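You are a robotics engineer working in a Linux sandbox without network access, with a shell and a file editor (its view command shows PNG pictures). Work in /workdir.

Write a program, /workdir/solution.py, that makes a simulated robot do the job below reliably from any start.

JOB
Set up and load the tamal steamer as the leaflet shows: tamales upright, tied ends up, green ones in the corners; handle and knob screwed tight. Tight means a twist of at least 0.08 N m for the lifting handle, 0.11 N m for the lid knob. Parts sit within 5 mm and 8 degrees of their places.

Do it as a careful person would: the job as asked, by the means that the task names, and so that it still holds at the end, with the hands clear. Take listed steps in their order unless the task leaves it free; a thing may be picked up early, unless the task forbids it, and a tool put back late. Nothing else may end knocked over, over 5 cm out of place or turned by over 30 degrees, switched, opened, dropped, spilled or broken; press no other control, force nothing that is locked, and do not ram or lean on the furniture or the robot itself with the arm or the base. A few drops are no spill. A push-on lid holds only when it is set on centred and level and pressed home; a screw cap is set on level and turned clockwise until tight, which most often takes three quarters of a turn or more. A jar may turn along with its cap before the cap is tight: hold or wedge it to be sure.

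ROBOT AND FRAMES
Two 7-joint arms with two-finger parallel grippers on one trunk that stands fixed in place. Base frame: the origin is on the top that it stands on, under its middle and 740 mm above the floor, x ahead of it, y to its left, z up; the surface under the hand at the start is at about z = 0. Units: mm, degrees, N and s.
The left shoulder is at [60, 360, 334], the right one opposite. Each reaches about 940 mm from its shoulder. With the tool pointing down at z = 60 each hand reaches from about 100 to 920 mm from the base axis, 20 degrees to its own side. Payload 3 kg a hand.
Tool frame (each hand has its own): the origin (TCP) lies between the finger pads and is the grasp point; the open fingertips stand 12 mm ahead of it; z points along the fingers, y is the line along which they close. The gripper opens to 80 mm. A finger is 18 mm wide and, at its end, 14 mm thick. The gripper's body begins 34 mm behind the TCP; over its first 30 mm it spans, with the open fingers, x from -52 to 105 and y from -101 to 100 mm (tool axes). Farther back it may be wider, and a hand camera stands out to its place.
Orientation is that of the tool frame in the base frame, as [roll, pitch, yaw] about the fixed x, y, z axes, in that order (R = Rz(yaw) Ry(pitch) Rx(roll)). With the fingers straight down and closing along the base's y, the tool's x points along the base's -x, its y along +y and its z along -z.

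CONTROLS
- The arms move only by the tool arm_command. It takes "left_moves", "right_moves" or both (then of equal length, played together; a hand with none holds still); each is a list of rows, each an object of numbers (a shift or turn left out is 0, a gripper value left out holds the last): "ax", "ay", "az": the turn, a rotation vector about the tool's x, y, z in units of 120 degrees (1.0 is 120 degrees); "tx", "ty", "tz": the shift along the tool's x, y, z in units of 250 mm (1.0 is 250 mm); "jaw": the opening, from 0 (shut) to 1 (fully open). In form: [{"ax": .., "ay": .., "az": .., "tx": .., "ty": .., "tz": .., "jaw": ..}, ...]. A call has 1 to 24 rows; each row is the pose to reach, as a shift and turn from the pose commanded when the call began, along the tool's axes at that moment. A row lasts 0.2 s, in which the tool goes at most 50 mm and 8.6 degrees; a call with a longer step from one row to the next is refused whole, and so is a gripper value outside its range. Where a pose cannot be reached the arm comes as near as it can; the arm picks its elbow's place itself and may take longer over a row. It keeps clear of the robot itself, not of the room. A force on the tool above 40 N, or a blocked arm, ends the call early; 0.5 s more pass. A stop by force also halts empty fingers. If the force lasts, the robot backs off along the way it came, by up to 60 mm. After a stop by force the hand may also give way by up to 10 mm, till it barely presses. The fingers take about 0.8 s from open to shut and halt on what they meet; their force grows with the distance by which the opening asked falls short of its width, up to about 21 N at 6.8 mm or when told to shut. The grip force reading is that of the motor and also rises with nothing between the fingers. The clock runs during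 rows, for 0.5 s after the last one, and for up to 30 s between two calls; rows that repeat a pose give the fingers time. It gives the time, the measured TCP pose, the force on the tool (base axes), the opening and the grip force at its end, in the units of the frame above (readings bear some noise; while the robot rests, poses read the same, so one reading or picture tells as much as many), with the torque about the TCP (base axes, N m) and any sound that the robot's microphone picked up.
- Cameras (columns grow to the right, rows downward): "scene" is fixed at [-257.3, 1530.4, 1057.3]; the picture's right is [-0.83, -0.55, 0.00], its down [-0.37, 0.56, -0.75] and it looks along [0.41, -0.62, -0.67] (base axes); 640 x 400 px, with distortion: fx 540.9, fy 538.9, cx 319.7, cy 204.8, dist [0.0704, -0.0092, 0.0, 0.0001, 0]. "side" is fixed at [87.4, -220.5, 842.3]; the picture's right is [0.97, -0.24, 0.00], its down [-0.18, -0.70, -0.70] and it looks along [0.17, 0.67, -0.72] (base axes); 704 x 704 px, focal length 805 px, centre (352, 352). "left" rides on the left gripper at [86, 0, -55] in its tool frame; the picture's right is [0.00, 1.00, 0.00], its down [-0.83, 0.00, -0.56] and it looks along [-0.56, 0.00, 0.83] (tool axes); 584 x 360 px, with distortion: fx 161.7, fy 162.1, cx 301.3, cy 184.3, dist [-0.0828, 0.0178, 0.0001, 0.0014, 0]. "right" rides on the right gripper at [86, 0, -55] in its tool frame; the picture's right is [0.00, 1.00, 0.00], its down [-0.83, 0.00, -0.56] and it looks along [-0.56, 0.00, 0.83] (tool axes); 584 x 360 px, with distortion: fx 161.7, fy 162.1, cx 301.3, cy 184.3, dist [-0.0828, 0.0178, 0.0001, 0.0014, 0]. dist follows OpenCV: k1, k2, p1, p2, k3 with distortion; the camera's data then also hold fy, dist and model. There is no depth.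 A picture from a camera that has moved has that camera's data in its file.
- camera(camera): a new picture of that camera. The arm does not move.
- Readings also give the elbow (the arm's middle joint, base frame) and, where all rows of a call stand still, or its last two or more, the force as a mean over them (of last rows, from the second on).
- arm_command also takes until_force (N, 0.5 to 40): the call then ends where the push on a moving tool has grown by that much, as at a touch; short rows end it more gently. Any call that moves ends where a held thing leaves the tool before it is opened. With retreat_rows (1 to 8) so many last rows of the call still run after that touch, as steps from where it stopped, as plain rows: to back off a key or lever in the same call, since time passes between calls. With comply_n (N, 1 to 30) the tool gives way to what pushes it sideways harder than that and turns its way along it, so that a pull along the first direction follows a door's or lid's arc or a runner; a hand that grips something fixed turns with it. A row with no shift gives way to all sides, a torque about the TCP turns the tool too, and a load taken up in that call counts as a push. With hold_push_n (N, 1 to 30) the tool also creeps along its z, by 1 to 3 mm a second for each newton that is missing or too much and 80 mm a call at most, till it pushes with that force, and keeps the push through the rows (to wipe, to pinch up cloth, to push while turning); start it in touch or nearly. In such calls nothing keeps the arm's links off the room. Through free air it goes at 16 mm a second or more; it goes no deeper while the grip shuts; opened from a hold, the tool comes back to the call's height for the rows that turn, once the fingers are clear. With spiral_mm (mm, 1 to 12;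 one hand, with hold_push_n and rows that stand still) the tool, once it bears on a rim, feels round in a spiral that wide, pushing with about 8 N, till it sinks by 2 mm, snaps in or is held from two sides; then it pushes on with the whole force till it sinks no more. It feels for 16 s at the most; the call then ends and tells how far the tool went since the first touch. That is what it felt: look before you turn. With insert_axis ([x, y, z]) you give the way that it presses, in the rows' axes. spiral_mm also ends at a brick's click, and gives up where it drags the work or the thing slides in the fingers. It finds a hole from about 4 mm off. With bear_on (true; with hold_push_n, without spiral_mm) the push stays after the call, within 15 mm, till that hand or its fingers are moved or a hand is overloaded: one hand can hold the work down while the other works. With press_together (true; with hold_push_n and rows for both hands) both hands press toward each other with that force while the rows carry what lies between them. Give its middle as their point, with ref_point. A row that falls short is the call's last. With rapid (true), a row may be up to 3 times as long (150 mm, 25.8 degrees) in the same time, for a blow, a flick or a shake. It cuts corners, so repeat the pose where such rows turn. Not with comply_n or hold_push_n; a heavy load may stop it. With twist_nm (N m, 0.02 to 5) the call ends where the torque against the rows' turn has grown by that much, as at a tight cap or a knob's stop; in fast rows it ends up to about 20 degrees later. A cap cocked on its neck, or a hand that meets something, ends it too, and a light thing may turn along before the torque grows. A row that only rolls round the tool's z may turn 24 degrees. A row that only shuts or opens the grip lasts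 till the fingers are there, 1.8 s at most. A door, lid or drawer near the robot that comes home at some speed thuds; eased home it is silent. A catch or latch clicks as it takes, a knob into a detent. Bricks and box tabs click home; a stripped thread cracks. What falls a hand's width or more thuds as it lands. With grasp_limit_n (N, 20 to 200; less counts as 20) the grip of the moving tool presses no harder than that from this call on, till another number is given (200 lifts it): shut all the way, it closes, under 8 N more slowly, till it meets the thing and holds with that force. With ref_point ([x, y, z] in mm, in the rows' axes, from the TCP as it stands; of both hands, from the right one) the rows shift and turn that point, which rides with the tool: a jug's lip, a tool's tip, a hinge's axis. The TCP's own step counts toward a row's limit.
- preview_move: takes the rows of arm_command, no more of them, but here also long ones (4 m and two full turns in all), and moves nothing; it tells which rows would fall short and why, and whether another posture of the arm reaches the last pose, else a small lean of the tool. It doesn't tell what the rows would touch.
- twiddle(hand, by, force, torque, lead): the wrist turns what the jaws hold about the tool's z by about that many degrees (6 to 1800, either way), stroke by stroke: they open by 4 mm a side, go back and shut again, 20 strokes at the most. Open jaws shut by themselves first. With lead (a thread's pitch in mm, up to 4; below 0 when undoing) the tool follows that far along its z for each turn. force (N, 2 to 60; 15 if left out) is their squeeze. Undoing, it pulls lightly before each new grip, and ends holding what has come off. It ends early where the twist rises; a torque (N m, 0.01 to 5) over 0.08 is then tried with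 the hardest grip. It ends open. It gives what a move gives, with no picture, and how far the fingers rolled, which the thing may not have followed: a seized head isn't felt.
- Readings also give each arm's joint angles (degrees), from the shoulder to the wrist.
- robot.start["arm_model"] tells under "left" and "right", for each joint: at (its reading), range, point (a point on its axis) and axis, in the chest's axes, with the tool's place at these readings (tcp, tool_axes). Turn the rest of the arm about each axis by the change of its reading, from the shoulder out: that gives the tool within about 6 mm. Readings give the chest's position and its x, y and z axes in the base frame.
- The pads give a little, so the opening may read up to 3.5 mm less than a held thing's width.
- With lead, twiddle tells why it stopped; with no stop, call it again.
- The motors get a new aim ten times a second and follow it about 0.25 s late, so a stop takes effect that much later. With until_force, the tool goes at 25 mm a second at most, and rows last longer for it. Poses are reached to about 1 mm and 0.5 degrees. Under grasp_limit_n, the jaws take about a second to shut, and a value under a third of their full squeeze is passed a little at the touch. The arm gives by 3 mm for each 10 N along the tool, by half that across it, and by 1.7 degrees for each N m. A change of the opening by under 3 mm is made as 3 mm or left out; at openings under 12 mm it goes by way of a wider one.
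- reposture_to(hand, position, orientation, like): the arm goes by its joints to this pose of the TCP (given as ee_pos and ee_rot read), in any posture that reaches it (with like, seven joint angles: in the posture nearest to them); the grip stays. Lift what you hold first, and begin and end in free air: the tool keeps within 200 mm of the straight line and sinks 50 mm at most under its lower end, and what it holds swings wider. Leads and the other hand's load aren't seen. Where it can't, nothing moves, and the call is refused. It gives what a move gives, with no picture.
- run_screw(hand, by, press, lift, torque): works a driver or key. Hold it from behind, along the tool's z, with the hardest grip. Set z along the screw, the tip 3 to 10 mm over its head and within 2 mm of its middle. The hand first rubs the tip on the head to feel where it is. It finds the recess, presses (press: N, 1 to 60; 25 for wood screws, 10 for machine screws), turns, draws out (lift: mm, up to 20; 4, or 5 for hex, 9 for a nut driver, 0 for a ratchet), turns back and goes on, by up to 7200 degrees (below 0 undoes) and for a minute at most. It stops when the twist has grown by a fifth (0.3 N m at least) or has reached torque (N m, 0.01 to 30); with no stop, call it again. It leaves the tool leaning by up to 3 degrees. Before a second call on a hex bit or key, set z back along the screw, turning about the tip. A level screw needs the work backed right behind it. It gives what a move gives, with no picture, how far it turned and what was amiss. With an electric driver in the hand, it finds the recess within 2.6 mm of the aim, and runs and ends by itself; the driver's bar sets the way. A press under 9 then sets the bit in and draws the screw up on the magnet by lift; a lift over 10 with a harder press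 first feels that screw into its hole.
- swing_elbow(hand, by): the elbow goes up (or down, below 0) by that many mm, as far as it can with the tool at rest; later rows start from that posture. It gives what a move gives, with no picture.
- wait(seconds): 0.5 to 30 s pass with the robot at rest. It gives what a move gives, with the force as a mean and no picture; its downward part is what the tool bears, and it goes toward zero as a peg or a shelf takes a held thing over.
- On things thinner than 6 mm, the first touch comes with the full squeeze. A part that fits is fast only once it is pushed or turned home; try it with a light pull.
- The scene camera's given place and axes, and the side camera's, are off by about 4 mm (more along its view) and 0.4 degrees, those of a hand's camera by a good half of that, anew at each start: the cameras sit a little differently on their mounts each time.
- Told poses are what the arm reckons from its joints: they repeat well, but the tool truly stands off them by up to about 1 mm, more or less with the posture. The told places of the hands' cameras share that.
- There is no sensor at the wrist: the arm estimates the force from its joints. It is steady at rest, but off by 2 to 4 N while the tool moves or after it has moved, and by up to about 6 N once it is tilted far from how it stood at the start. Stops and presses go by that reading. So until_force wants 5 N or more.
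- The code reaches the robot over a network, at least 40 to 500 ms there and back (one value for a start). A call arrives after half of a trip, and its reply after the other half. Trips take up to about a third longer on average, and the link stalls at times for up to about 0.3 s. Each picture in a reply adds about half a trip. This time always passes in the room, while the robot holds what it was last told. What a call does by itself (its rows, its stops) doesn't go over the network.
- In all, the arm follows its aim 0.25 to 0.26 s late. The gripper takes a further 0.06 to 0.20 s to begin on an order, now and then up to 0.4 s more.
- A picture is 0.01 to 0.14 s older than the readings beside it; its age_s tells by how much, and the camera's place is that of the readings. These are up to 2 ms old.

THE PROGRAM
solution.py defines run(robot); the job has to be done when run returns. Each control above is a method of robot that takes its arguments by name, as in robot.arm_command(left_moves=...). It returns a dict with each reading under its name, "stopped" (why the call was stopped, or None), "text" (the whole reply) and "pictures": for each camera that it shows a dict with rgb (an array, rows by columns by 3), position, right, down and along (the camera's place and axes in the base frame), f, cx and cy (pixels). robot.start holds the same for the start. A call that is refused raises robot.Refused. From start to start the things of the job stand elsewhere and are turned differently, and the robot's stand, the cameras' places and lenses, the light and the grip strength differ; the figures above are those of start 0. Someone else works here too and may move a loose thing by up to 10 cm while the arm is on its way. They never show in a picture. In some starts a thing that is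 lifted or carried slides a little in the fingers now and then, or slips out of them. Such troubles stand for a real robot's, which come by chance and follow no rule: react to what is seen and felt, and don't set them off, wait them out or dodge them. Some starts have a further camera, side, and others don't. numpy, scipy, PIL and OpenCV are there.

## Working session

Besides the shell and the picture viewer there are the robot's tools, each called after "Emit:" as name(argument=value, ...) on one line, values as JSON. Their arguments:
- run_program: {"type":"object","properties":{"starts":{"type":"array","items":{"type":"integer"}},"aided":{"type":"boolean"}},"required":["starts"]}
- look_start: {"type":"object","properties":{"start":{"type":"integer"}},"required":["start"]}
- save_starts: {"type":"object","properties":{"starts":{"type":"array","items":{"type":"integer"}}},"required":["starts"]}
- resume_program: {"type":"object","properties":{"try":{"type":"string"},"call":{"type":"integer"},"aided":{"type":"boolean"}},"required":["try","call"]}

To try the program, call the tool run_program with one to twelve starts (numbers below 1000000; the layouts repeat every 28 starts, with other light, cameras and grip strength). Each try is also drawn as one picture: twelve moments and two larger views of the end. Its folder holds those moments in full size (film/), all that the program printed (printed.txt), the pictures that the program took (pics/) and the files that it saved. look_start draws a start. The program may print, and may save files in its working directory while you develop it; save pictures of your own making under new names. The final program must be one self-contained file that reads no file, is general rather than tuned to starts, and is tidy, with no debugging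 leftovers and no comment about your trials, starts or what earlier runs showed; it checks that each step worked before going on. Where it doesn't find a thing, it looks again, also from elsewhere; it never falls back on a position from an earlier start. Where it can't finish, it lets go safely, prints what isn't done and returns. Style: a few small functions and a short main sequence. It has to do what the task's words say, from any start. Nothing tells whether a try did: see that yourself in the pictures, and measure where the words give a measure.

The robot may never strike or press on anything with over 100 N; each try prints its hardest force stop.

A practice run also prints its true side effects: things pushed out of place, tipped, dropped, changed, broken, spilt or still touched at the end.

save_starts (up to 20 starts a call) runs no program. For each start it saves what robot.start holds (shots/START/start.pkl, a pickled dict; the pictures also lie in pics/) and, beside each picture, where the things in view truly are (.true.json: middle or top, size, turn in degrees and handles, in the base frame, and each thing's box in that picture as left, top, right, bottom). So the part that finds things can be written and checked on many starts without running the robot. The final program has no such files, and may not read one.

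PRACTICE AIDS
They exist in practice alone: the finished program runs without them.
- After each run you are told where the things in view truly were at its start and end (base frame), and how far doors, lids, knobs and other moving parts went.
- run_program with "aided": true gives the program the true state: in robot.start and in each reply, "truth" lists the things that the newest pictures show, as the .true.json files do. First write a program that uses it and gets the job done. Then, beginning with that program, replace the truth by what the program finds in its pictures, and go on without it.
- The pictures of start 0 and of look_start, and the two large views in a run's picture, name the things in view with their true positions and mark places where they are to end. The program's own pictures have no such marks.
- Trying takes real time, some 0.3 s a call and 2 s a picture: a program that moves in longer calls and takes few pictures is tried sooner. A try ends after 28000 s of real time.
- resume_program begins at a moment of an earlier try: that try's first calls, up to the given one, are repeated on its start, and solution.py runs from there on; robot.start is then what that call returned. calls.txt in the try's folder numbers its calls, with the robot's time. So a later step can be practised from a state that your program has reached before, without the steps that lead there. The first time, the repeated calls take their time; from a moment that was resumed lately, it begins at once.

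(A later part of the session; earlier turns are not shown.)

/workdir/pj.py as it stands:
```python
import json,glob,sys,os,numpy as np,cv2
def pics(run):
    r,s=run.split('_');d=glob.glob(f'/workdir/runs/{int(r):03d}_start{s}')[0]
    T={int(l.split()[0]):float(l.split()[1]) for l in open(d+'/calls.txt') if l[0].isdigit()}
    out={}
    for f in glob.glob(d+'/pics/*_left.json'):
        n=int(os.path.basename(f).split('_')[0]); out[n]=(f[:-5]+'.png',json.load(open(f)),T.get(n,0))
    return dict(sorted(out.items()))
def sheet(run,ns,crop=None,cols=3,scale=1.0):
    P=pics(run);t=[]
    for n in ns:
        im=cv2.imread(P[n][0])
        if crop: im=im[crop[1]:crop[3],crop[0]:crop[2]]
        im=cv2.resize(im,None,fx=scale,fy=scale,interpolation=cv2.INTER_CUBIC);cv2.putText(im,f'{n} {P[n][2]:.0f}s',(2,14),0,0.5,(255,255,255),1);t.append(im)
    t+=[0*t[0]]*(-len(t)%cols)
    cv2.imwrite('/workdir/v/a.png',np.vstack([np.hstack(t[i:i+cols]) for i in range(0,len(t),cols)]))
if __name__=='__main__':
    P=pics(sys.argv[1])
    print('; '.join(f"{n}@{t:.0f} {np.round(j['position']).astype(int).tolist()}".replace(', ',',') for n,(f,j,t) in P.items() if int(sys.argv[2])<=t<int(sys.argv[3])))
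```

Emit:
run_program(starts=[172,173,174,175,176,177,178,179,180,181,182,183])

```text
start 172: the program ran to its end; ended at 1402 s after 690 calls; force stops 0; side effects: none; picture: runs/087_start172/film.png
truly, at the start (base frame, mm): tamal steamer pot middle [298.0, 534.0, 49.0], turned -88.0 degrees; steaming rack middle [258.0, 926.0, 25.0], turned -94.0 degrees; silver divider middle [340.0, 734.0, 33.0], turned 0.0 degrees; red divider middle [340.0, 802.0, 33.0], turned 0.0 degrees; silver divider middle [340.0, 700.0, 33.0], turned 0.0 degrees; red divider middle [340.0, 768.0, 33.0], turned 0.0 degrees; banana-leaf tamal middle [401.0, 339.0, 28.0], turned -104.0 degrees; banana-leaf tamal middle [389.0, 274.0, 28.0], turned -99.0 degrees; banana-leaf tamal middle [375.0, 203.0, 28.0], turned -102.0 degrees; banana-leaf tamal middle [362.0, 139.0, 28.0], turned -97.0 degrees; corn-husk tamal middle [270.0, 370.0, 28.0], turned -98.0 degrees; corn-husk tamal middle [255.0, 297.0, 28.0], turned -103.0 degrees; corn-husk tamal middle [243.0, 230.0, 28.0], turned -100.0 degrees; corn-husk tamal middle [228.0, 158.0, 28.0], turned -105.0 degrees; domed steamer lid middle [490.0, 932.0, 34.0], turned -100.0 degrees; lifting handle middle [195.0, 780.0, 39.0], turned -90.0 degrees
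truly, at the end (base frame, mm): tamal steamer pot middle [299.0, 532.0, 49.0], turned -88.0 degrees; steaming rack middle [300.0, 532.0, 29.0], turned -138.0 degrees; silver divider middle [276.0, 531.0, 51.0], turned 92.0 degrees; red divider middle [300.0, 554.0, 51.0], turned 1.0 degrees; silver divider middle [323.0, 532.0, 51.0], turned 92.0 degrees; red divider middle [301.0, 508.0, 51.0], turned 1.0 degrees; banana-leaf tamal middle [345.0, 486.0, 73.0], turned -88.0 degrees; banana-leaf tamal middle [254.0, 485.0, 73.0], turned -90.0 degrees; banana-leaf tamal middle [344.0, 576.0, 73.0], turned -89.0 degrees; banana-leaf tamal middle [253.0, 574.0, 73.0], turned -88.0 degrees; corn-husk tamal middle [346.0, 532.0, 73.0], turned -88.0 degrees; corn-husk tamal middle [301.0, 482.0, 73.0], turned 1.0 degrees; corn-husk tamal middle [298.0, 578.0, 73.0], turned 1.0 degrees; corn-husk tamal middle [250.0, 531.0, 73.0], turned -89.0 degrees; domed steamer lid middle [300.0, 531.0, 124.0], turned -116.0 degrees; lifting handle middle [300.0, 532.0, 81.0], turned -98.0 degrees
The steamer is set up and loaded.

start 173: the program ran to its end; ended at 415 s after 253 calls; force stops 0; side effects: none; picture: runs/087_start173/film.png
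truly, at the start (base frame, mm): tamal steamer pot middle [340.0, 562.0, 49.0], turned -87.0 degrees; steaming rack middle [239.0, 919.0, 25.0], turned -101.0 degrees; silver divider middle [340.0, 734.0, 33.0], turned 0.0 degrees; red divider middle [340.0, 802.0, 33.0], turned 0.0 degrees; silver divider middle [340.0, 700.0, 33.0], turned 0.0 degrees; red divider middle [340.0, 768.0, 33.0], turned 0.0 degrees; banana-leaf tamal middle [393.0, 348.0, 28.0], turned -108.0 degrees; banana-leaf tamal middle [377.0, 284.0, 28.0], turned -103.0 degrees; banana-leaf tamal middle [358.0, 214.0, 28.0], turned -106.0 degrees; banana-leaf tamal middle [341.0, 150.0, 28.0], turned -101.0 degrees; corn-husk tamal middle [264.0, 387.0, 28.0], turned -102.0 degrees; corn-husk tamal middle [245.0, 315.0, 28.0], turned -107.0 degrees; corn-husk tamal middle [228.0, 250.0, 28.0], turned -104.0 degrees; corn-husk tamal middle [209.0, 178.0, 28.0], turned -109.0 degrees; domed steamer lid middle [466.0, 969.0, 34.0], turned -110.0 degrees; lifting handle middle [195.0, 780.0, 39.0], turned -90.0 degrees
truly, at the end (base frame, mm): tamal steamer pot middle [340.0, 562.0, 49.0], turned -87.0 degrees; steaming rack middle [340.0, 563.0, 29.0], turned -143.0 degrees; silver divider middle [340.0, 734.0, 33.0], turned 0.0 degrees; red divider middle [340.0, 802.0, 33.0], turned 0.0 degrees; silver divider middle [364.0, 558.0, 87.0], turned -87.0 degrees; red divider middle [340.0, 768.0, 33.0], turned 0.0 degrees; banana-leaf tamal middle [393.0, 348.0, 28.0], turned -108.0 degrees; banana-leaf tamal middle [377.0, 284.0, 28.0], turned -103.0 degrees; banana-leaf tamal middle [358.0, 214.0, 28.0], turned -106.0 degrees; banana-leaf tamal middle [341.0, 150.0, 28.0], turned -101.0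 degrees; corn-husk tamal middle [264.0, 387.0, 28.0], turned -102.0 degrees; corn-husk tamal middle [245.0, 315.0, 28.0], turned -107.0 degrees; corn-husk tamal middle [228.0, 250.0, 28.0], turned -104.0 degrees; corn-husk tamal middle [209.0, 178.0, 28.0], turned -109.0 degrees; domed steamer lid middle [466.0, 969.0, 34.0], turned -110.0 degrees; lifting handle middle [340.0, 563.0, 81.0], turned -98.0 degrees
Trouble with a silver divider: it slipped out of the fingers.
Trouble with a silver divider: the grip missed.
Trouble with a silver divider: the grip missed.
Trouble with a silver divider: the grip missed.
Trouble with a silver divider: the grip missed.
Trouble with a silver divider: the grip missed.
Trouble with a silver divider: the grip missed.
Not done: a silver divider, a silver divider, a red divider, a red divider, centring the rack under the dividers, a green tamal, a green tamal, a green tamal, a green tamal, a corn tamal, a corn tamal, a corn tamal, a corn tamal, the lid, the knob, tightening the knob

start 174: the program ran to its end; ended at 1196 s after 676 calls; force stops 0; side effects: none; picture: runs/087_start174/film.png
truly, at the start (base frame, mm): tamal steamer pot middle [354.0, 587.0, 49.0], turned -90.0 degrees; steaming rack middle [268.0, 967.0, 25.0], turned -70.0 degrees; silver divider middle [340.0, 734.0, 33.0], turned 0.0 degrees; red divider middle [340.0, 802.0, 33.0], turned 0.0 degrees; silver divider middle [340.0, 700.0, 33.0], turned 0.0 degrees; red divider middle [340.0, 768.0, 33.0], turned 0.0 degrees; banana-leaf tamal middle [411.0, 335.0, 28.0], turned -115.0 degrees; banana-leaf tamal middle [386.0, 274.0, 28.0], turned -110.0 degrees; banana-leaf tamal middle [359.0, 207.0, 28.0], turned -113.0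 degrees; banana-leaf tamal middle [334.0, 146.0, 28.0], turned -108.0 degrees; corn-husk tamal middle [288.0, 391.0, 28.0], turned -109.0 degrees; corn-husk tamal middle [260.0, 322.0, 28.0], turned -114.0 degrees; corn-husk tamal middle [234.0, 259.0, 28.0], turned -111.0 degrees; corn-husk tamal middle [206.0, 191.0, 28.0], turned -116.0 degrees; domed steamer lid middle [490.0, 952.0, 34.0], turned -97.0 degrees; lifting handle middle [195.0, 780.0, 39.0], turned -90.0 degrees
truly, at the end (base frame, mm): tamal steamer pot middle [354.0, 587.0, 49.0], turned -90.0 degrees; steaming rack middle [355.0, 588.0, 29.0], turned -110.0 degrees; silver divider middle [331.0, 588.0, 51.0], turned 90.0 degrees; red divider middle [354.0, 611.0, 51.0], turned 0.0 degrees; silver divider middle [378.0, 587.0, 51.0], turned -90.0 degrees; red divider middle [355.0, 564.0, 51.0], turned 0.0 degrees; banana-leaf tamal middle [400.0, 543.0, 73.0], turned -90.0 degrees; banana-leaf tamal middle [308.0, 541.0, 73.0], turned -90.0 degrees; banana-leaf tamal middle [401.0, 631.0, 73.0], turned -90.0 degrees; banana-leaf tamal middle [308.0, 632.0, 73.0], turned -91.0 degrees; corn-husk tamal middle [401.0, 588.0, 73.0], turned -90.0 degrees; corn-husk tamal middle [352.0, 540.0, 73.0], turned 0.0 degrees; corn-husk tamal middle [353.0, 635.0, 73.0], turned 0.0 degrees; corn-husk tamal middle [305.0, 588.0, 73.0], turned -90.0 degrees; domed steamer lid middle [355.0, 587.0, 124.0], turned -105.0 degrees; lifting handle middle [355.0, 588.0, 81.0], turned -94.0 degrees
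Trouble with a corn tamal: the grip missed.
The steamer is set up and loaded.

start 175: the program ran to its end; ended at 1897 s after 1002 calls; force stops 2, the hardest at 40 N; side effects: none; picture: runs/087_start175/film.png
truly, at the start (base frame, mm): tamal steamer pot middle [299.0, 551.0, 49.0], turned -89.0 degrees; steaming rack middle [198.0, 957.0, 25.0], turned -116.0 degrees; silver divider middle [340.0, 734.0, 33.0], turned 0.0 degrees; red divider middle [340.0, 802.0, 33.0], turned 0.0 degrees; silver divider middle [340.0, 700.0, 33.0], turned 0.0 degrees; red divider middle [340.0, 768.0, 33.0], turned 0.0 degrees; banana-leaf tamal middle [353.0, 378.0, 28.0], turned -91.0 degrees; banana-leaf tamal middle [355.0, 312.0, 28.0], turned -86.0 degrees; banana-leaf tamal middle [358.0, 239.0, 28.0], turned -89.0 degrees; banana-leaf tamal middle [361.0, 174.0, 28.0], turned -84.0 degrees; corn-husk tamal middle [218.0, 377.0, 28.0], turned -85.0 degrees; corn-husk tamal middle [221.0, 303.0, 28.0], turned -90.0 degrees; corn-husk tamal middle [223.0, 236.0, 28.0], turned -87.0 degrees; corn-husk tamal middle [226.0, 162.0, 28.0], turned -92.0 degrees; domed steamer lid middle [523.0, 943.0, 34.0], turned -71.0 degrees; lifting handle middle [195.0, 780.0, 39.0], turned -90.0 degrees
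truly, at the end (base frame, mm): tamal steamer pot middle [300.0, 553.0, 49.0], turned -90.0 degrees; steaming rack middle [300.0, 553.0, 29.0], turned -155.0 degrees; silver divider middle [277.0, 553.0, 51.0], turned 90.0 degrees; red divider middle [301.0, 577.0, 51.0], turned 0.0 degrees; silver divider middle [324.0, 554.0, 51.0], turned 90.0 degrees; red divider middle [301.0, 530.0, 51.0], turned 0.0 degrees; banana-leaf tamal middle [348.0, 506.0, 73.0], turned -90.0 degrees; banana-leaf tamal middle [255.0, 509.0, 73.0], turned -90.0 degrees; banana-leaf tamal middle [347.0, 599.0, 73.0], turned -90.0 degrees; banana-leaf tamal middle [255.0, 600.0, 73.0], turned -90.0 degrees; corn-husk tamal middle [349.0, 554.0, 73.0], turned -90.0 degrees; corn-husk tamal middle [300.0, 507.0, 73.0], turned 0.0 degrees; corn-husk tamal middle [300.0, 603.0, 73.0], turned 0.0 degrees; corn-husk tamal middle [253.0, 553.0, 73.0], turned -90.0 degrees; domed steamer lid middle [301.0, 555.0, 124.0], turned -83.0 degrees; lifting handle middle [300.0, 553.0, 81.0], turned -92.0 degrees
Trouble with the rack: it slipped out of the fingers.
Trouble with a silver divider: it slipped out of the fingers.
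Trouble with a silver divider: it does not go into its place.
Trouble with a corn tamal: the hand met something on its way.
The steamer is set up and loaded.

start 176: the program ran to its end; ended at 1223 s after 726 calls; force stops 0; side effects: none; picture: runs/087_start176/film.png
truly, at the start (base frame, mm): tamal steamer pot middle [369.0, 535.0, 49.0], turned -85.0 degrees; steaming rack middle [259.0, 922.0, 25.0], turned -102.0 degrees; silver divider middle [340.0, 734.0, 33.0], turned 0.0 degrees; red divider middle [340.0, 802.0, 33.0], turned 0.0 degrees; silver divider middle [340.0, 700.0, 33.0], turned 0.0 degrees; red divider middle [340.0, 768.0, 33.0], turned 0.0 degrees; banana-leaf tamal middle [384.0, 357.0, 28.0], turned -83.0 degrees; banana-leaf tamal middle [395.0, 292.0, 28.0], turned -78.0 degrees; banana-leaf tamal middle [408.0, 220.0, 28.0], turned -81.0 degrees; banana-leaf tamal middle [419.0, 156.0, 28.0], turned -76.0 degrees; corn-husk tamal middle [250.0, 338.0, 28.0], turned -77.0 degrees; corn-husk tamal middle [263.0, 265.0, 28.0], turned -82.0 degrees; corn-husk tamal middle [275.0, 199.0, 28.0], turned -79.0 degrees; corn-husk tamal middle [287.0, 126.0, 28.0], turned -84.0 degrees; domed steamer lid middle [519.0, 949.0, 34.0], turned -102.0 degrees; lifting handle middle [195.0, 780.0, 39.0], turned -90.0 degrees
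truly, at the end (base frame, mm): tamal steamer pot middle [369.0, 535.0, 49.0], turned -85.0 degrees; steaming rack middle [368.0, 536.0, 29.0], turned -141.0 degrees; silver divider middle [346.0, 535.0, 51.0], turned 95.0 degrees; red divider middle [367.0, 560.0, 51.0], turned 5.0 degrees; silver divider middle [393.0, 539.0, 51.0], turned 95.0 degrees; red divider middle [371.0, 513.0, 51.0], turned 5.0 degrees; banana-leaf tamal middle [418.0, 494.0, 73.0], turned -85.0 degrees; banana-leaf tamal middle [327.0, 486.0, 73.0], turned -85.0 degrees; banana-leaf tamal middle [411.0, 585.0, 73.0], turned -85.0 degrees; banana-leaf tamal middle [320.0, 576.0, 73.0], turned -86.0 degrees; corn-husk tamal middle [415.0, 541.0, 73.0], turned -86.0 degrees; corn-husk tamal middle [372.0, 489.0, 73.0], turned 4.0 degrees; corn-husk tamal middle [363.0, 584.0, 73.0], turned 4.0 degrees; corn-husk tamal middle [320.0, 533.0, 73.0], turned -85.0 degrees; domed steamer lid middle [369.0, 537.0, 124.0], turned -103.0 degrees; lifting handle middle [368.0, 536.0, 81.0], turned -100.0 degrees
Trouble with a corn tamal: the fingers met something.
The steamer is set up and loaded.

start 177: the program ran to its end; ended at 1143 s after 662 calls; force stops 0; side effects: none; picture: runs/087_start177/film.png
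truly, at the start (base frame, mm): tamal steamer pot middle [369.0, 575.0, 49.0], turned -92.0 degrees; steaming rack middle [238.0, 915.0, 25.0], turned -103.0 degrees; silver divider middle [340.0, 734.0, 33.0], turned 0.0 degrees; red divider middle [340.0, 802.0, 33.0], turned 0.0 degrees; silver divider middle [340.0, 700.0, 33.0], turned 0.0 degrees; red divider middle [340.0, 768.0, 33.0], turned 0.0 degrees; banana-leaf tamal middle [361.0, 372.0, 28.0], turned -103.0 degrees; banana-leaf tamal middle [350.0, 307.0, 28.0], turned -98.0 degrees; banana-leaf tamal middle [338.0, 236.0, 28.0], turned -101.0 degrees; banana-leaf tamal middle [327.0, 171.0, 28.0], turned -96.0 degrees; corn-husk tamal middle [229.0, 400.0, 28.0], turned -97.0 degrees; corn-husk tamal middle [216.0, 326.0, 28.0], turned -102.0 degrees; corn-husk tamal middle [205.0, 260.0, 28.0], turned -99.0 degrees; corn-husk tamal middle [193.0, 187.0, 28.0], turned -104.0 degrees; domed steamer lid middle [473.0, 976.0, 34.0], turned -92.0 degrees; lifting handle middle [195.0, 780.0, 39.0], turned -90.0 degrees
truly, at the end (base frame, mm): tamal steamer pot middle [369.0, 575.0, 49.0], turned -92.0 degrees; steaming rack middle [368.0, 574.0, 29.0], turned -146.0 degrees; silver divider middle [345.0, 575.0, 51.0], turned 88.0 degrees; red divider middle [370.0, 598.0, 51.0], turned -1.0 degrees; silver divider middle [392.0, 574.0, 51.0], turned -92.0 degrees; red divider middle [367.0, 551.0, 51.0], turned -2.0 degrees; banana-leaf tamal middle [411.0, 527.0, 73.0], turned -91.0 degrees; banana-leaf tamal middle [320.0, 530.0, 73.0], turned -91.0 degrees; banana-leaf tamal middle [413.0, 620.0, 73.0], turned -92.0 degrees; banana-leaf tamal middle [323.0, 620.0, 73.0], turned -91.0 degrees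; corn-husk tamal middle [414.0, 574.0, 73.0], turned -91.0 degrees; corn-husk tamal middle [366.0, 525.0, 73.0], turned -2.0 degrees; corn-husk tamal middle [369.0, 620.0, 73.0], turned -1.0 degrees; corn-husk tamal middle [318.0, 576.0, 73.0], turned -91.0 degrees; domed steamer lid middle [370.0, 575.0, 124.0], turned -127.0 degrees; lifting handle middle [368.0, 574.0, 81.0], turned -99.0 degrees
The steamer is set up and loaded.

start 178: the program ran to its end; ended at 1233 s after 689 calls; force stops 0; side effects: none; picture: runs/087_start178/film.png
truly, at the start (base frame, mm): tamal steamer pot middle [310.0, 559.0, 49.0], turned -92.0 degrees; steaming rack middle [218.0, 961.0, 25.0], turned -59.0 degrees; silver divider middle [340.0, 734.0, 33.0], turned 0.0 degrees; red divider middle [340.0, 802.0, 33.0], turned 0.0 degrees; silver divider middle [340.0, 700.0, 33.0], turned 0.0 degrees; red divider middle [340.0, 768.0, 33.0], turned 0.0 degrees; banana-leaf tamal middle [347.0, 375.0, 28.0], turned -76.0 degrees; banana-leaf tamal middle [366.0, 312.0, 28.0], turned -71.0 degrees; banana-leaf tamal middle [387.0, 243.0, 28.0], turned -74.0 degrees; banana-leaf tamal middle [405.0, 180.0, 28.0], turned -69.0 degrees; corn-husk tamal middle [216.0, 341.0, 28.0], turned -70.0 degrees; corn-husk tamal middle [237.0, 270.0, 28.0], turned -75.0 degrees; corn-husk tamal middle [257.0, 206.0, 28.0], turned -72.0 degrees; corn-husk tamal middle [278.0, 134.0, 28.0], turned -77.0 degrees; domed steamer lid middle [553.0, 850.0, 34.0], turned -99.0 degrees; lifting handle middle [195.0, 780.0, 39.0], turned -90.0 degrees
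truly, at the end (base frame, mm): tamal steamer pot middle [312.0, 557.0, 49.0], turned -93.0 degrees; steaming rack middle [312.0, 556.0, 29.0], turned -102.0 degrees; silver divider middle [288.0, 558.0, 51.0], turned 87.0 degrees; red divider middle [313.0, 580.0, 51.0], turned -3.0 degrees; silver divider middle [335.0, 556.0, 51.0], turned 87.0 degrees; red divider middle [311.0, 533.0, 51.0], turned -3.0 degrees; banana-leaf tamal middle [355.0, 509.0, 73.0], turned -93.0 degrees; banana-leaf tamal middle [264.0, 513.0, 73.0], turned -93.0 degrees; banana-leaf tamal middle [358.0, 600.0, 73.0], turned -92.0 degrees; banana-leaf tamal middle [268.0, 603.0, 73.0], turned -93.0 degrees; corn-husk tamal middle [358.0, 554.0, 73.0], turned -93.0 degrees; corn-husk tamal middle [310.0, 508.0, 73.0], turned -3.0 degrees; corn-husk tamal middle [315.0, 603.0, 73.0], turned -3.0 degrees; corn-husk tamal middle [263.0, 559.0, 73.0], turned -93.0 degrees; domed steamer lid middle [313.0, 558.0, 124.0], turned -108.0 degrees; lifting handle middle [312.0, 556.0, 81.0], turned -95.0 degrees
The steamer is set up and loaded.

start 179: the program ran to its end; ended at 1086 s after 640 calls; force stops 1, the hardest at 40 N; side effects: none; picture: runs/087_start179/film.png
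truly, at the start (base frame, mm): tamal steamer pot middle [351.0, 567.0, 49.0], turned -86.0 degrees; steaming rack middle [228.0, 933.0, 25.0], turned -109.0 degrees; silver divider middle [340.0, 734.0, 33.0], turned 0.0 degrees; red divider middle [340.0, 802.0, 33.0], turned 0.0 degrees; silver divider middle [340.0, 700.0, 33.0], turned 0.0 degrees; red divider middle [340.0, 768.0, 33.0], turned 0.0 degrees; banana-leaf tamal middle [404.0, 348.0, 28.0], turned -90.0 degrees; banana-leaf tamal middle [408.0, 282.0, 28.0], turned -85.0 degrees; banana-leaf tamal middle [412.0, 210.0, 28.0], turned -88.0 degrees; banana-leaf tamal middle [416.0, 144.0, 28.0], turned -83.0 degrees; corn-husk tamal middle [269.0, 345.0, 28.0], turned -84.0 degrees; corn-husk tamal middle [273.0, 271.0, 28.0], turned -89.0 degrees; corn-husk tamal middle [277.0, 204.0, 28.0], turned -86.0 degrees; corn-husk tamal middle [281.0, 130.0, 28.0], turned -91.0 degrees; domed steamer lid middle [572.0, 861.0, 34.0], turned -91.0 degrees; lifting handle middle [195.0, 780.0, 39.0], turned -90.0 degrees
truly, at the end (base frame, mm): tamal steamer pot middle [352.0, 566.0, 49.0], turned -86.0 degrees; steaming rack middle [351.0, 566.0, 29.0], turned -154.0 degrees; silver divider middle [328.0, 566.0, 51.0], turned 94.0 degrees; red divider middle [350.0, 591.0, 51.0], turned 2.0 degrees; silver divider middle [375.0, 568.0, 51.0], turned -86.0 degrees; red divider middle [352.0, 543.0, 51.0], turned 3.0 degrees; banana-leaf tamal middle [396.0, 521.0, 73.0], turned -88.0 degrees; banana-leaf tamal middle [305.0, 518.0, 73.0], turned -88.0 degrees; banana-leaf tamal middle [391.0, 613.0, 73.0], turned -88.0 degrees; banana-leaf tamal middle [303.0, 610.0, 73.0], turned -87.0 degrees;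 corn-husk tamal middle [398.0, 569.0, 73.0], turned -88.0 degrees; corn-husk tamal middle [350.0, 517.0, 73.0], turned 4.0 degrees; corn-husk tamal middle [346.0, 614.0, 73.0], turned 2.0 degrees; corn-husk tamal middle [301.0, 565.0, 73.0], turned -88.0 degrees; domed steamer lid middle [352.0, 566.0, 124.0], turned -104.0 degrees; lifting handle middle [351.0, 566.0, 81.0], turned -100.0 degrees
The steamer is set up and loaded.

start 180: the program ran to its end; ended at 1089 s after 691 calls; force stops 0; side effects: none; picture: runs/087_start180/film.png
truly, at the start (base frame, mm): tamal steamer pot middle [363.0, 572.0, 49.0], turned -90.0 degrees; steaming rack middle [182.0, 940.0, 25.0], turned -95.0 degrees; silver divider middle [340.0, 734.0, 33.0], turned 0.0 degrees; red divider middle [340.0, 802.0, 33.0], turned 0.0 degrees; silver divider middle [340.0, 700.0, 33.0], turned 0.0 degrees; red divider middle [340.0, 768.0, 33.0], turned 0.0 degrees; banana-leaf tamal middle [422.0, 347.0, 28.0], turned -109.0 degrees; banana-leaf tamal middle [404.0, 284.0, 28.0], turned -104.0 degrees; banana-leaf tamal middle [384.0, 215.0, 28.0], turned -107.0 degrees; banana-leaf tamal middle [365.0, 151.0, 28.0], turned -102.0 degrees; corn-husk tamal middle [294.0, 390.0, 28.0], turned -103.0 degrees; corn-husk tamal middle [273.0, 318.0, 28.0], turned -108.0 degrees; corn-husk tamal middle [254.0, 254.0, 28.0], turned -105.0 degrees; corn-husk tamal middle [234.0, 182.0, 28.0], turned -110.0 degrees; domed steamer lid middle [578.0, 899.0, 34.0], turned -120.0 degrees; lifting handle middle [195.0, 780.0, 39.0], turned -90.0 degrees
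truly, at the end (base frame, mm): tamal steamer pot middle [364.0, 571.0, 49.0], turned -90.0 degrees; steaming rack middle [364.0, 570.0, 29.0], turned -136.0 degrees; silver divider middle [341.0, 571.0, 51.0], turned 90.0 degrees; red divider middle [364.0, 595.0, 51.0], turned 0.0 degrees; silver divider middle [388.0, 571.0, 51.0], turned -90.0 degrees; red divider middle [364.0, 548.0, 51.0], turned 0.0 degrees; banana-leaf tamal middle [411.0, 524.0, 73.0], turned -90.0 degrees; banana-leaf tamal middle [408.0, 615.0, 73.0], turned -90.0 degrees; banana-leaf tamal middle [319.0, 615.0, 73.0], turned -90.0 degrees; corn-husk tamal middle [410.0, 571.0, 73.0], turned -90.0 degrees; corn-husk tamal middle [364.0, 522.0, 73.0], turned -1.0 degrees; corn-husk tamal middle [364.0, 617.0, 73.0], turned 0.0 degrees; corn-husk tamal middle [315.0, 570.0, 73.0], turned -91.0 degrees; domed steamer lid middle [365.0, 570.0, 124.0], turned -125.0 degrees; lifting handle middle [364.0, 570.0, 81.0], turned -98.0 degrees; lid knob middle [365.0, 570.0, 162.0], turned -95.0 degrees
The steamer is set up and loaded.

start 181: the program ran to its end; ended at 1422 s after 743 calls; force stops 1, the hardest at 40 N; side effects: none; picture: runs/087_start181/film.png
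truly, at the start (base frame, mm): tamal steamer pot middle [299.0, 570.0, 49.0], turned -91.0 degrees; steaming rack middle [128.0, 919.0, 25.0], turned -81.0 degrees; silver divider middle [340.0, 734.0, 33.0], turned 0.0 degrees; red divider middle [340.0, 802.0, 33.0], turned 0.0 degrees; silver divider middle [340.0, 700.0, 33.0], turned 0.0 degrees; red divider middle [340.0, 768.0, 33.0], turned 0.0 degrees; banana-leaf tamal middle [367.0, 365.0, 28.0], turned -102.0 degrees; banana-leaf tamal middle [357.0, 300.0, 28.0], turned -97.0 degrees; banana-leaf tamal middle [346.0, 228.0, 28.0], turned -100.0 degrees; banana-leaf tamal middle [336.0, 163.0, 28.0], turned -95.0 degrees; corn-husk tamal middle [235.0, 391.0, 28.0], turned -96.0 degrees; corn-husk tamal middle [223.0, 318.0, 28.0], turned -101.0 degrees; corn-husk tamal middle [213.0, 251.0, 28.0], turned -98.0 degrees; corn-husk tamal middle [201.0, 178.0, 28.0], turned -103.0 degrees; domed steamer lid middle [560.0, 933.0, 34.0], turned -64.0 degrees; lifting handle middle [195.0, 780.0, 39.0], turned -90.0 degrees
truly, at the end (base frame, mm): tamal steamer pot middle [298.0, 570.0, 49.0], turned -91.0 degrees; steaming rack middle [297.0, 571.0, 29.0], turned -123.0 degrees; silver divider middle [275.0, 571.0, 51.0], turned 89.0 degrees; red divider middle [299.0, 594.0, 51.0], turned -1.0 degrees; silver divider middle [322.0, 570.0, 51.0], turned 89.0 degrees; red divider middle [298.0, 547.0, 51.0], turned -1.0 degrees; banana-leaf tamal middle [342.0, 524.0, 73.0], turned -92.0 degrees; banana-leaf tamal middle [249.0, 527.0, 73.0], turned -92.0 degrees; banana-leaf tamal middle [343.0, 615.0, 73.0], turned -91.0 degrees; corn-husk tamal middle [344.0, 570.0, 73.0], turned -92.0 degrees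; corn-husk tamal middle [294.0, 521.0, 73.0], turned -1.0 degrees; corn-husk tamal middle [296.0, 618.0, 73.0], turned -2.0 degrees; corn-husk tamal middle [248.0, 572.0, 73.0], turned -91.0 degrees; domed steamer lid middle [297.0, 571.0, 124.0], turned -75.0 degrees; lifting handle middle [297.0, 571.0, 81.0], turned -93.0 degrees; lid knob middle [297.0, 571.0, 162.0], turned -122.0 degrees
Trouble with a silver divider: it does not go into its place.
Trouble with a green tamal: the grip missed.
The steamer is set up and loaded.

start 182: the program ran to its end; ended at 1708 s after 936 calls; force stops 2, the hardest at 40 N; side effects: none; picture: runs/087_start182/film.png
truly, at the start (base frame, mm): tamal steamer pot middle [307.0, 540.0, 49.0], turned -89.0 degrees; steaming rack middle [187.0, 937.0, 25.0], turned -74.0 degrees; silver divider middle [340.0, 734.0, 33.0], turned 0.0 degrees; red divider middle [340.0, 802.0, 33.0], turned 0.0 degrees; silver divider middle [340.0, 700.0, 33.0], turned 0.0 degrees; red divider middle [340.0, 768.0, 33.0], turned 0.0 degrees; banana-leaf tamal middle [394.0, 359.0, 28.0], turned -93.0 degrees; banana-leaf tamal middle [395.0, 293.0, 28.0], turned -88.0 degrees; banana-leaf tamal middle [395.0, 221.0, 28.0], turned -91.0 degrees; banana-leaf tamal middle [396.0, 155.0, 28.0], turned -86.0 degrees; corn-husk tamal middle [259.0, 363.0, 28.0], turned -87.0 degrees; corn-husk tamal middle [260.0, 289.0, 28.0], turned -92.0 degrees; corn-husk tamal middle [260.0, 221.0, 28.0], turned -89.0 degrees; corn-husk tamal middle [261.0, 147.0, 28.0], turned -94.0 degrees; domed steamer lid middle [476.0, 940.0, 34.0], turned -92.0 degrees; lifting handle middle [195.0, 780.0, 39.0], turned -90.0 degrees
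truly, at the end (base frame, mm): tamal steamer pot middle [310.0, 539.0, 49.0], turned -90.0 degrees; steaming rack middle [310.0, 541.0, 29.0], turned -118.0 degrees; silver divider middle [287.0, 540.0, 51.0], turned 90.0 degrees; red divider middle [310.0, 563.0, 51.0], turned 0.0 degrees; silver divider middle [334.0, 539.0, 51.0], turned -90.0 degrees; red divider middle [311.0, 516.0, 51.0], turned 0.0 degrees; banana-leaf tamal middle [356.0, 494.0, 73.0], turned -90.0 degrees; banana-leaf tamal middle [266.0, 492.0, 73.0], turned -90.0 degrees; banana-leaf tamal middle [356.0, 584.0, 73.0], turned -90.0 degrees; banana-leaf tamal middle [264.0, 584.0, 73.0], turned -90.0 degrees; corn-husk tamal middle [358.0, 539.0, 73.0], turned -90.0 degrees; corn-husk tamal middle [313.0, 491.0, 73.0], turned 0.0 degrees; corn-husk tamal middle [313.0, 588.0, 73.0], turned 0.0 degrees; domed steamer lid middle [311.0, 540.0, 124.0], turned -107.0 degrees; lifting handle middle [310.0, 541.0, 81.0], turned -100.0 degrees; lid knob middle [311.0, 540.0, 162.0], turned -98.0 degrees
Trouble with a silver divider: it slipped out of the fingers.
Trouble with a silver divider: it slipped out of the fingers.
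Trouble with a corn tamal: it slipped out of the fingers.
Trouble with a corn tamal: it slipped out of the fingers.
Trouble with the knob: the hand met something on its way.
Trouble with the knob: the hand met something on its way.
The steamer is set up and loaded.

start 183: the program ran to its end; ended at 1123 s after 664 calls; force stops 0; side effects: none; picture: runs/087_start183/film.png
truly, at the start (base frame, mm): tamal steamer pot middle [352.0, 545.0, 49.0], turned -96.0 degrees; steaming rack middle [122.0, 912.0, 25.0], turned -63.0 degrees; silver divider middle [340.0, 734.0, 33.0], turned 0.0 degrees; red divider middle [340.0, 802.0, 33.0], turned 0.0 degrees; silver divider middle [340.0, 700.0, 33.0], turned 0.0 degrees; red divider middle [340.0, 768.0, 33.0], turned 0.0 degrees; banana-leaf tamal middle [354.0, 353.0, 28.0], turned -101.0 degrees; banana-leaf tamal middle [345.0, 288.0, 28.0], turned -96.0 degrees; banana-leaf tamal middle [335.0, 216.0, 28.0], turned -99.0 degrees; banana-leaf tamal middle [326.0, 151.0, 28.0], turned -94.0 degrees; corn-husk tamal middle [221.0, 376.0, 28.0], turned -95.0 degrees; corn-husk tamal middle [211.0, 303.0, 28.0], turned -100.0 degrees; corn-husk tamal middle [201.0, 236.0, 28.0], turned -97.0 degrees; corn-husk tamal middle [191.0, 162.0, 28.0], turned -102.0 degrees; domed steamer lid middle [454.0, 950.0, 34.0], turned -83.0 degrees; lifting handle middle [195.0, 780.0, 39.0], turned -90.0 degrees
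truly, at the end (base frame, mm): tamal steamer pot middle [354.0, 551.0, 49.0], turned -97.0 degrees; steaming rack middle [354.0, 551.0, 29.0], turned -104.0 degrees; silver divider middle [331.0, 555.0, 51.0], turned 83.0 degrees; red divider middle [357.0, 575.0, 51.0], turned -7.0 degrees; silver divider middle [378.0, 549.0, 51.0], turned 83.0 degrees; red divider middle [352.0, 528.0, 51.0], turned -7.0 degrees; banana-leaf tamal middle [395.0, 499.0, 73.0], turned -97.0 degrees; banana-leaf tamal middle [303.0, 510.0, 73.0], turned -97.0 degrees; banana-leaf tamal middle [406.0, 589.0, 73.0], turned -97.0 degrees; banana-leaf tamal middle [315.0, 603.0, 73.0], turned -97.0 degrees; corn-husk tamal middle [402.0, 547.0, 73.0], turned -97.0 degrees; corn-husk tamal middle [349.0, 505.0, 73.0], turned -8.0 degrees; corn-husk tamal middle [361.0, 599.0, 73.0], turned -7.0 degrees; corn-husk tamal middle [308.0, 558.0, 73.0], turned -98.0 degrees; domed steamer lid middle [356.0, 550.0, 124.0], turned -88.0 degrees; lifting handle middle [354.0, 551.0, 81.0], turned -93.0 degrees
The steamer is set up and loaded.
```

```bash
cd /workdir; cmp solution.py final_087.py && cmp solution.py runs/087_start172/solution.py && echo same; python3 - <<'E'
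from pj import *
tiles=[]
for s in range(172,184):
    P=pics(f'87_{s}')
    def over(z): return [n for n,(f,j,t) in P.items() if abs(j['position'][2]-z)<3 and j['right'][0]<-0.99 and 280<j['position'][0]<400 and 500<j['position'][1]<620]
    low,high=over(270),over(330)
    row=[]
    for n in (low[-1],list(P)[-1]):
        im=cv2.imread(P[n][0])[84:284,200:400].copy();cv2.putText(im,str(s),(2,14),0,0.5,(255,255,255),1);row.append(im)
    tiles.append(np.hstack(row))
cv2.imwrite('v/a.png',np.vstack([np.hstack(tiles[i:i+3]) for i in range(0,12,3)]))
E
python3 pj.py 87_173 225 420
```

```text
same
129@232 [392,495,166]; 137@241 [392,495,167]; 142@248 [340,579,269]; 157@274 [340,579,269]; 161@282 [341,701,217]; 172@297 [340,578,269]; 177@304 [341,701,217]; 196@334 [326,560,269]; 200@339 [342,700,218]; 212@356 [345,549,269]; 218@365 [340,700,217]; 229@380 [354,571,270]; 234@387 [341,700,217]; 246@405 [331,574,269]; 250@411 [342,701,217]
```

View /workdir/v/a.png

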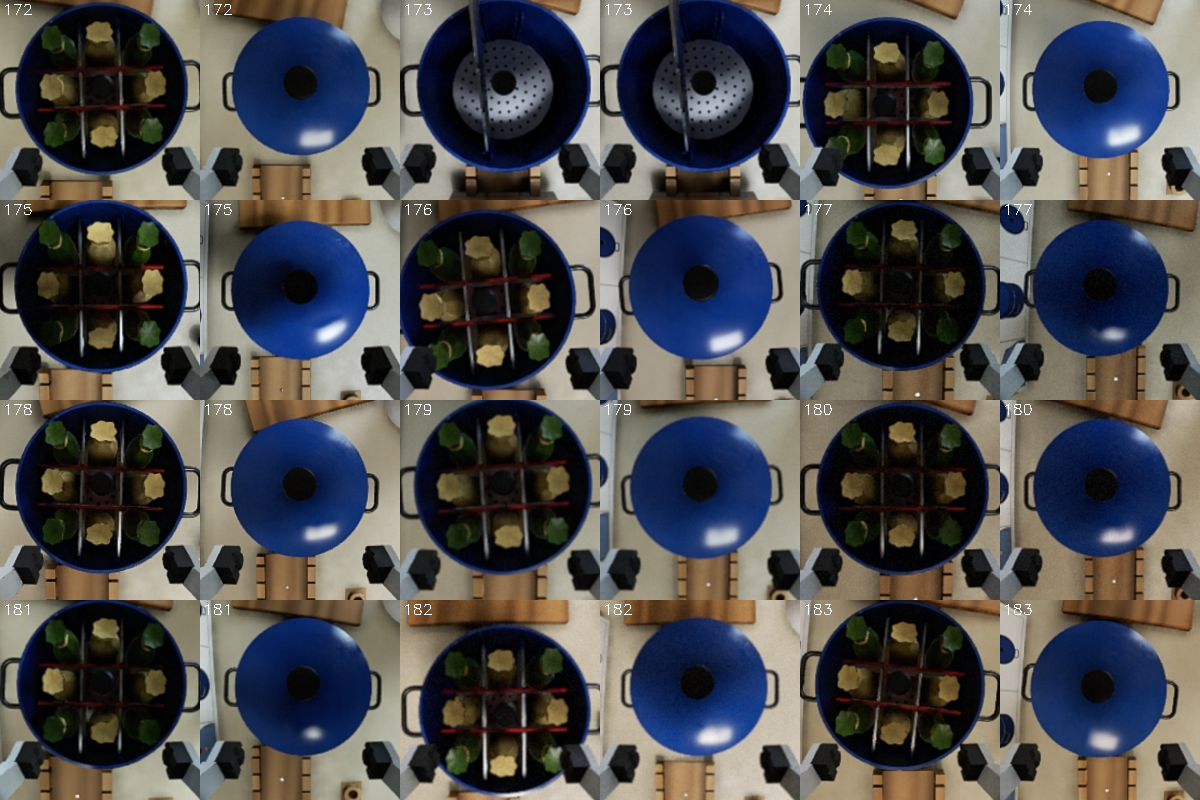

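View /workdir/runs/087_start173/film.png

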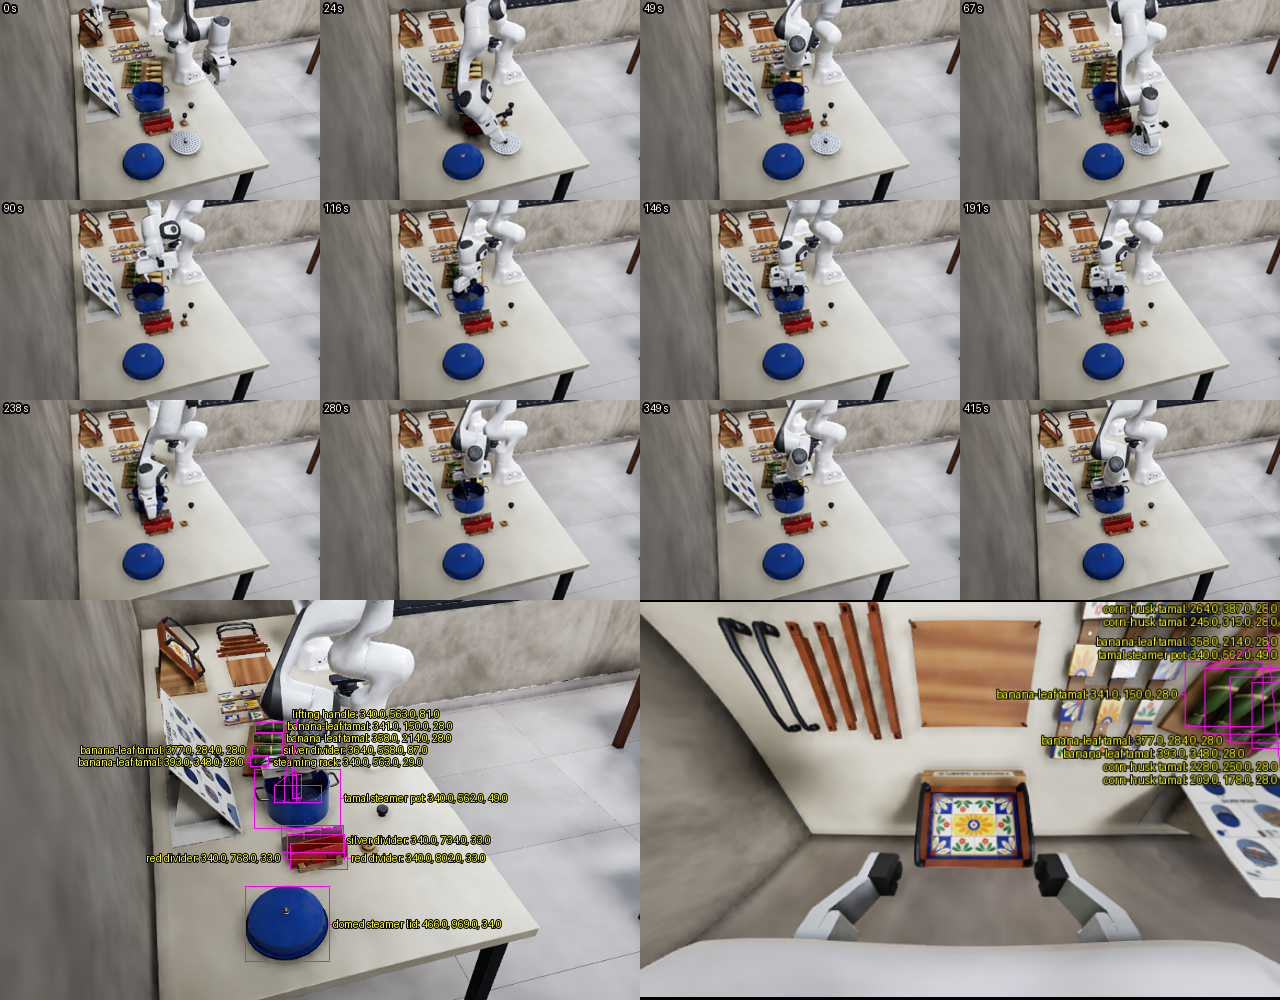

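```bash
cd /workdir && cmp solution.py final_087.py && echo same && python3 -m py_compile solution.py && python3 lint.py; wc -l solution.py; grep -nE "open\(|np\.load|pickle|imwrite|\.save\(|truth" solution.py | head; ls -dt */ | head -5
```

```text
same
unused top ['run']
unused methods []
unused methods ['__init__']
unused methods ['__init__']
tamal_loaded undefined set() unused {'axis'}
stored attrs never read set()
functions 174 longest line 147
['    """Looks down on the pot, each try from another side, and notes where it stands now."""']
1613 solution.py
__pycache__/
runs/
src_087/
exp/
src_084/
```

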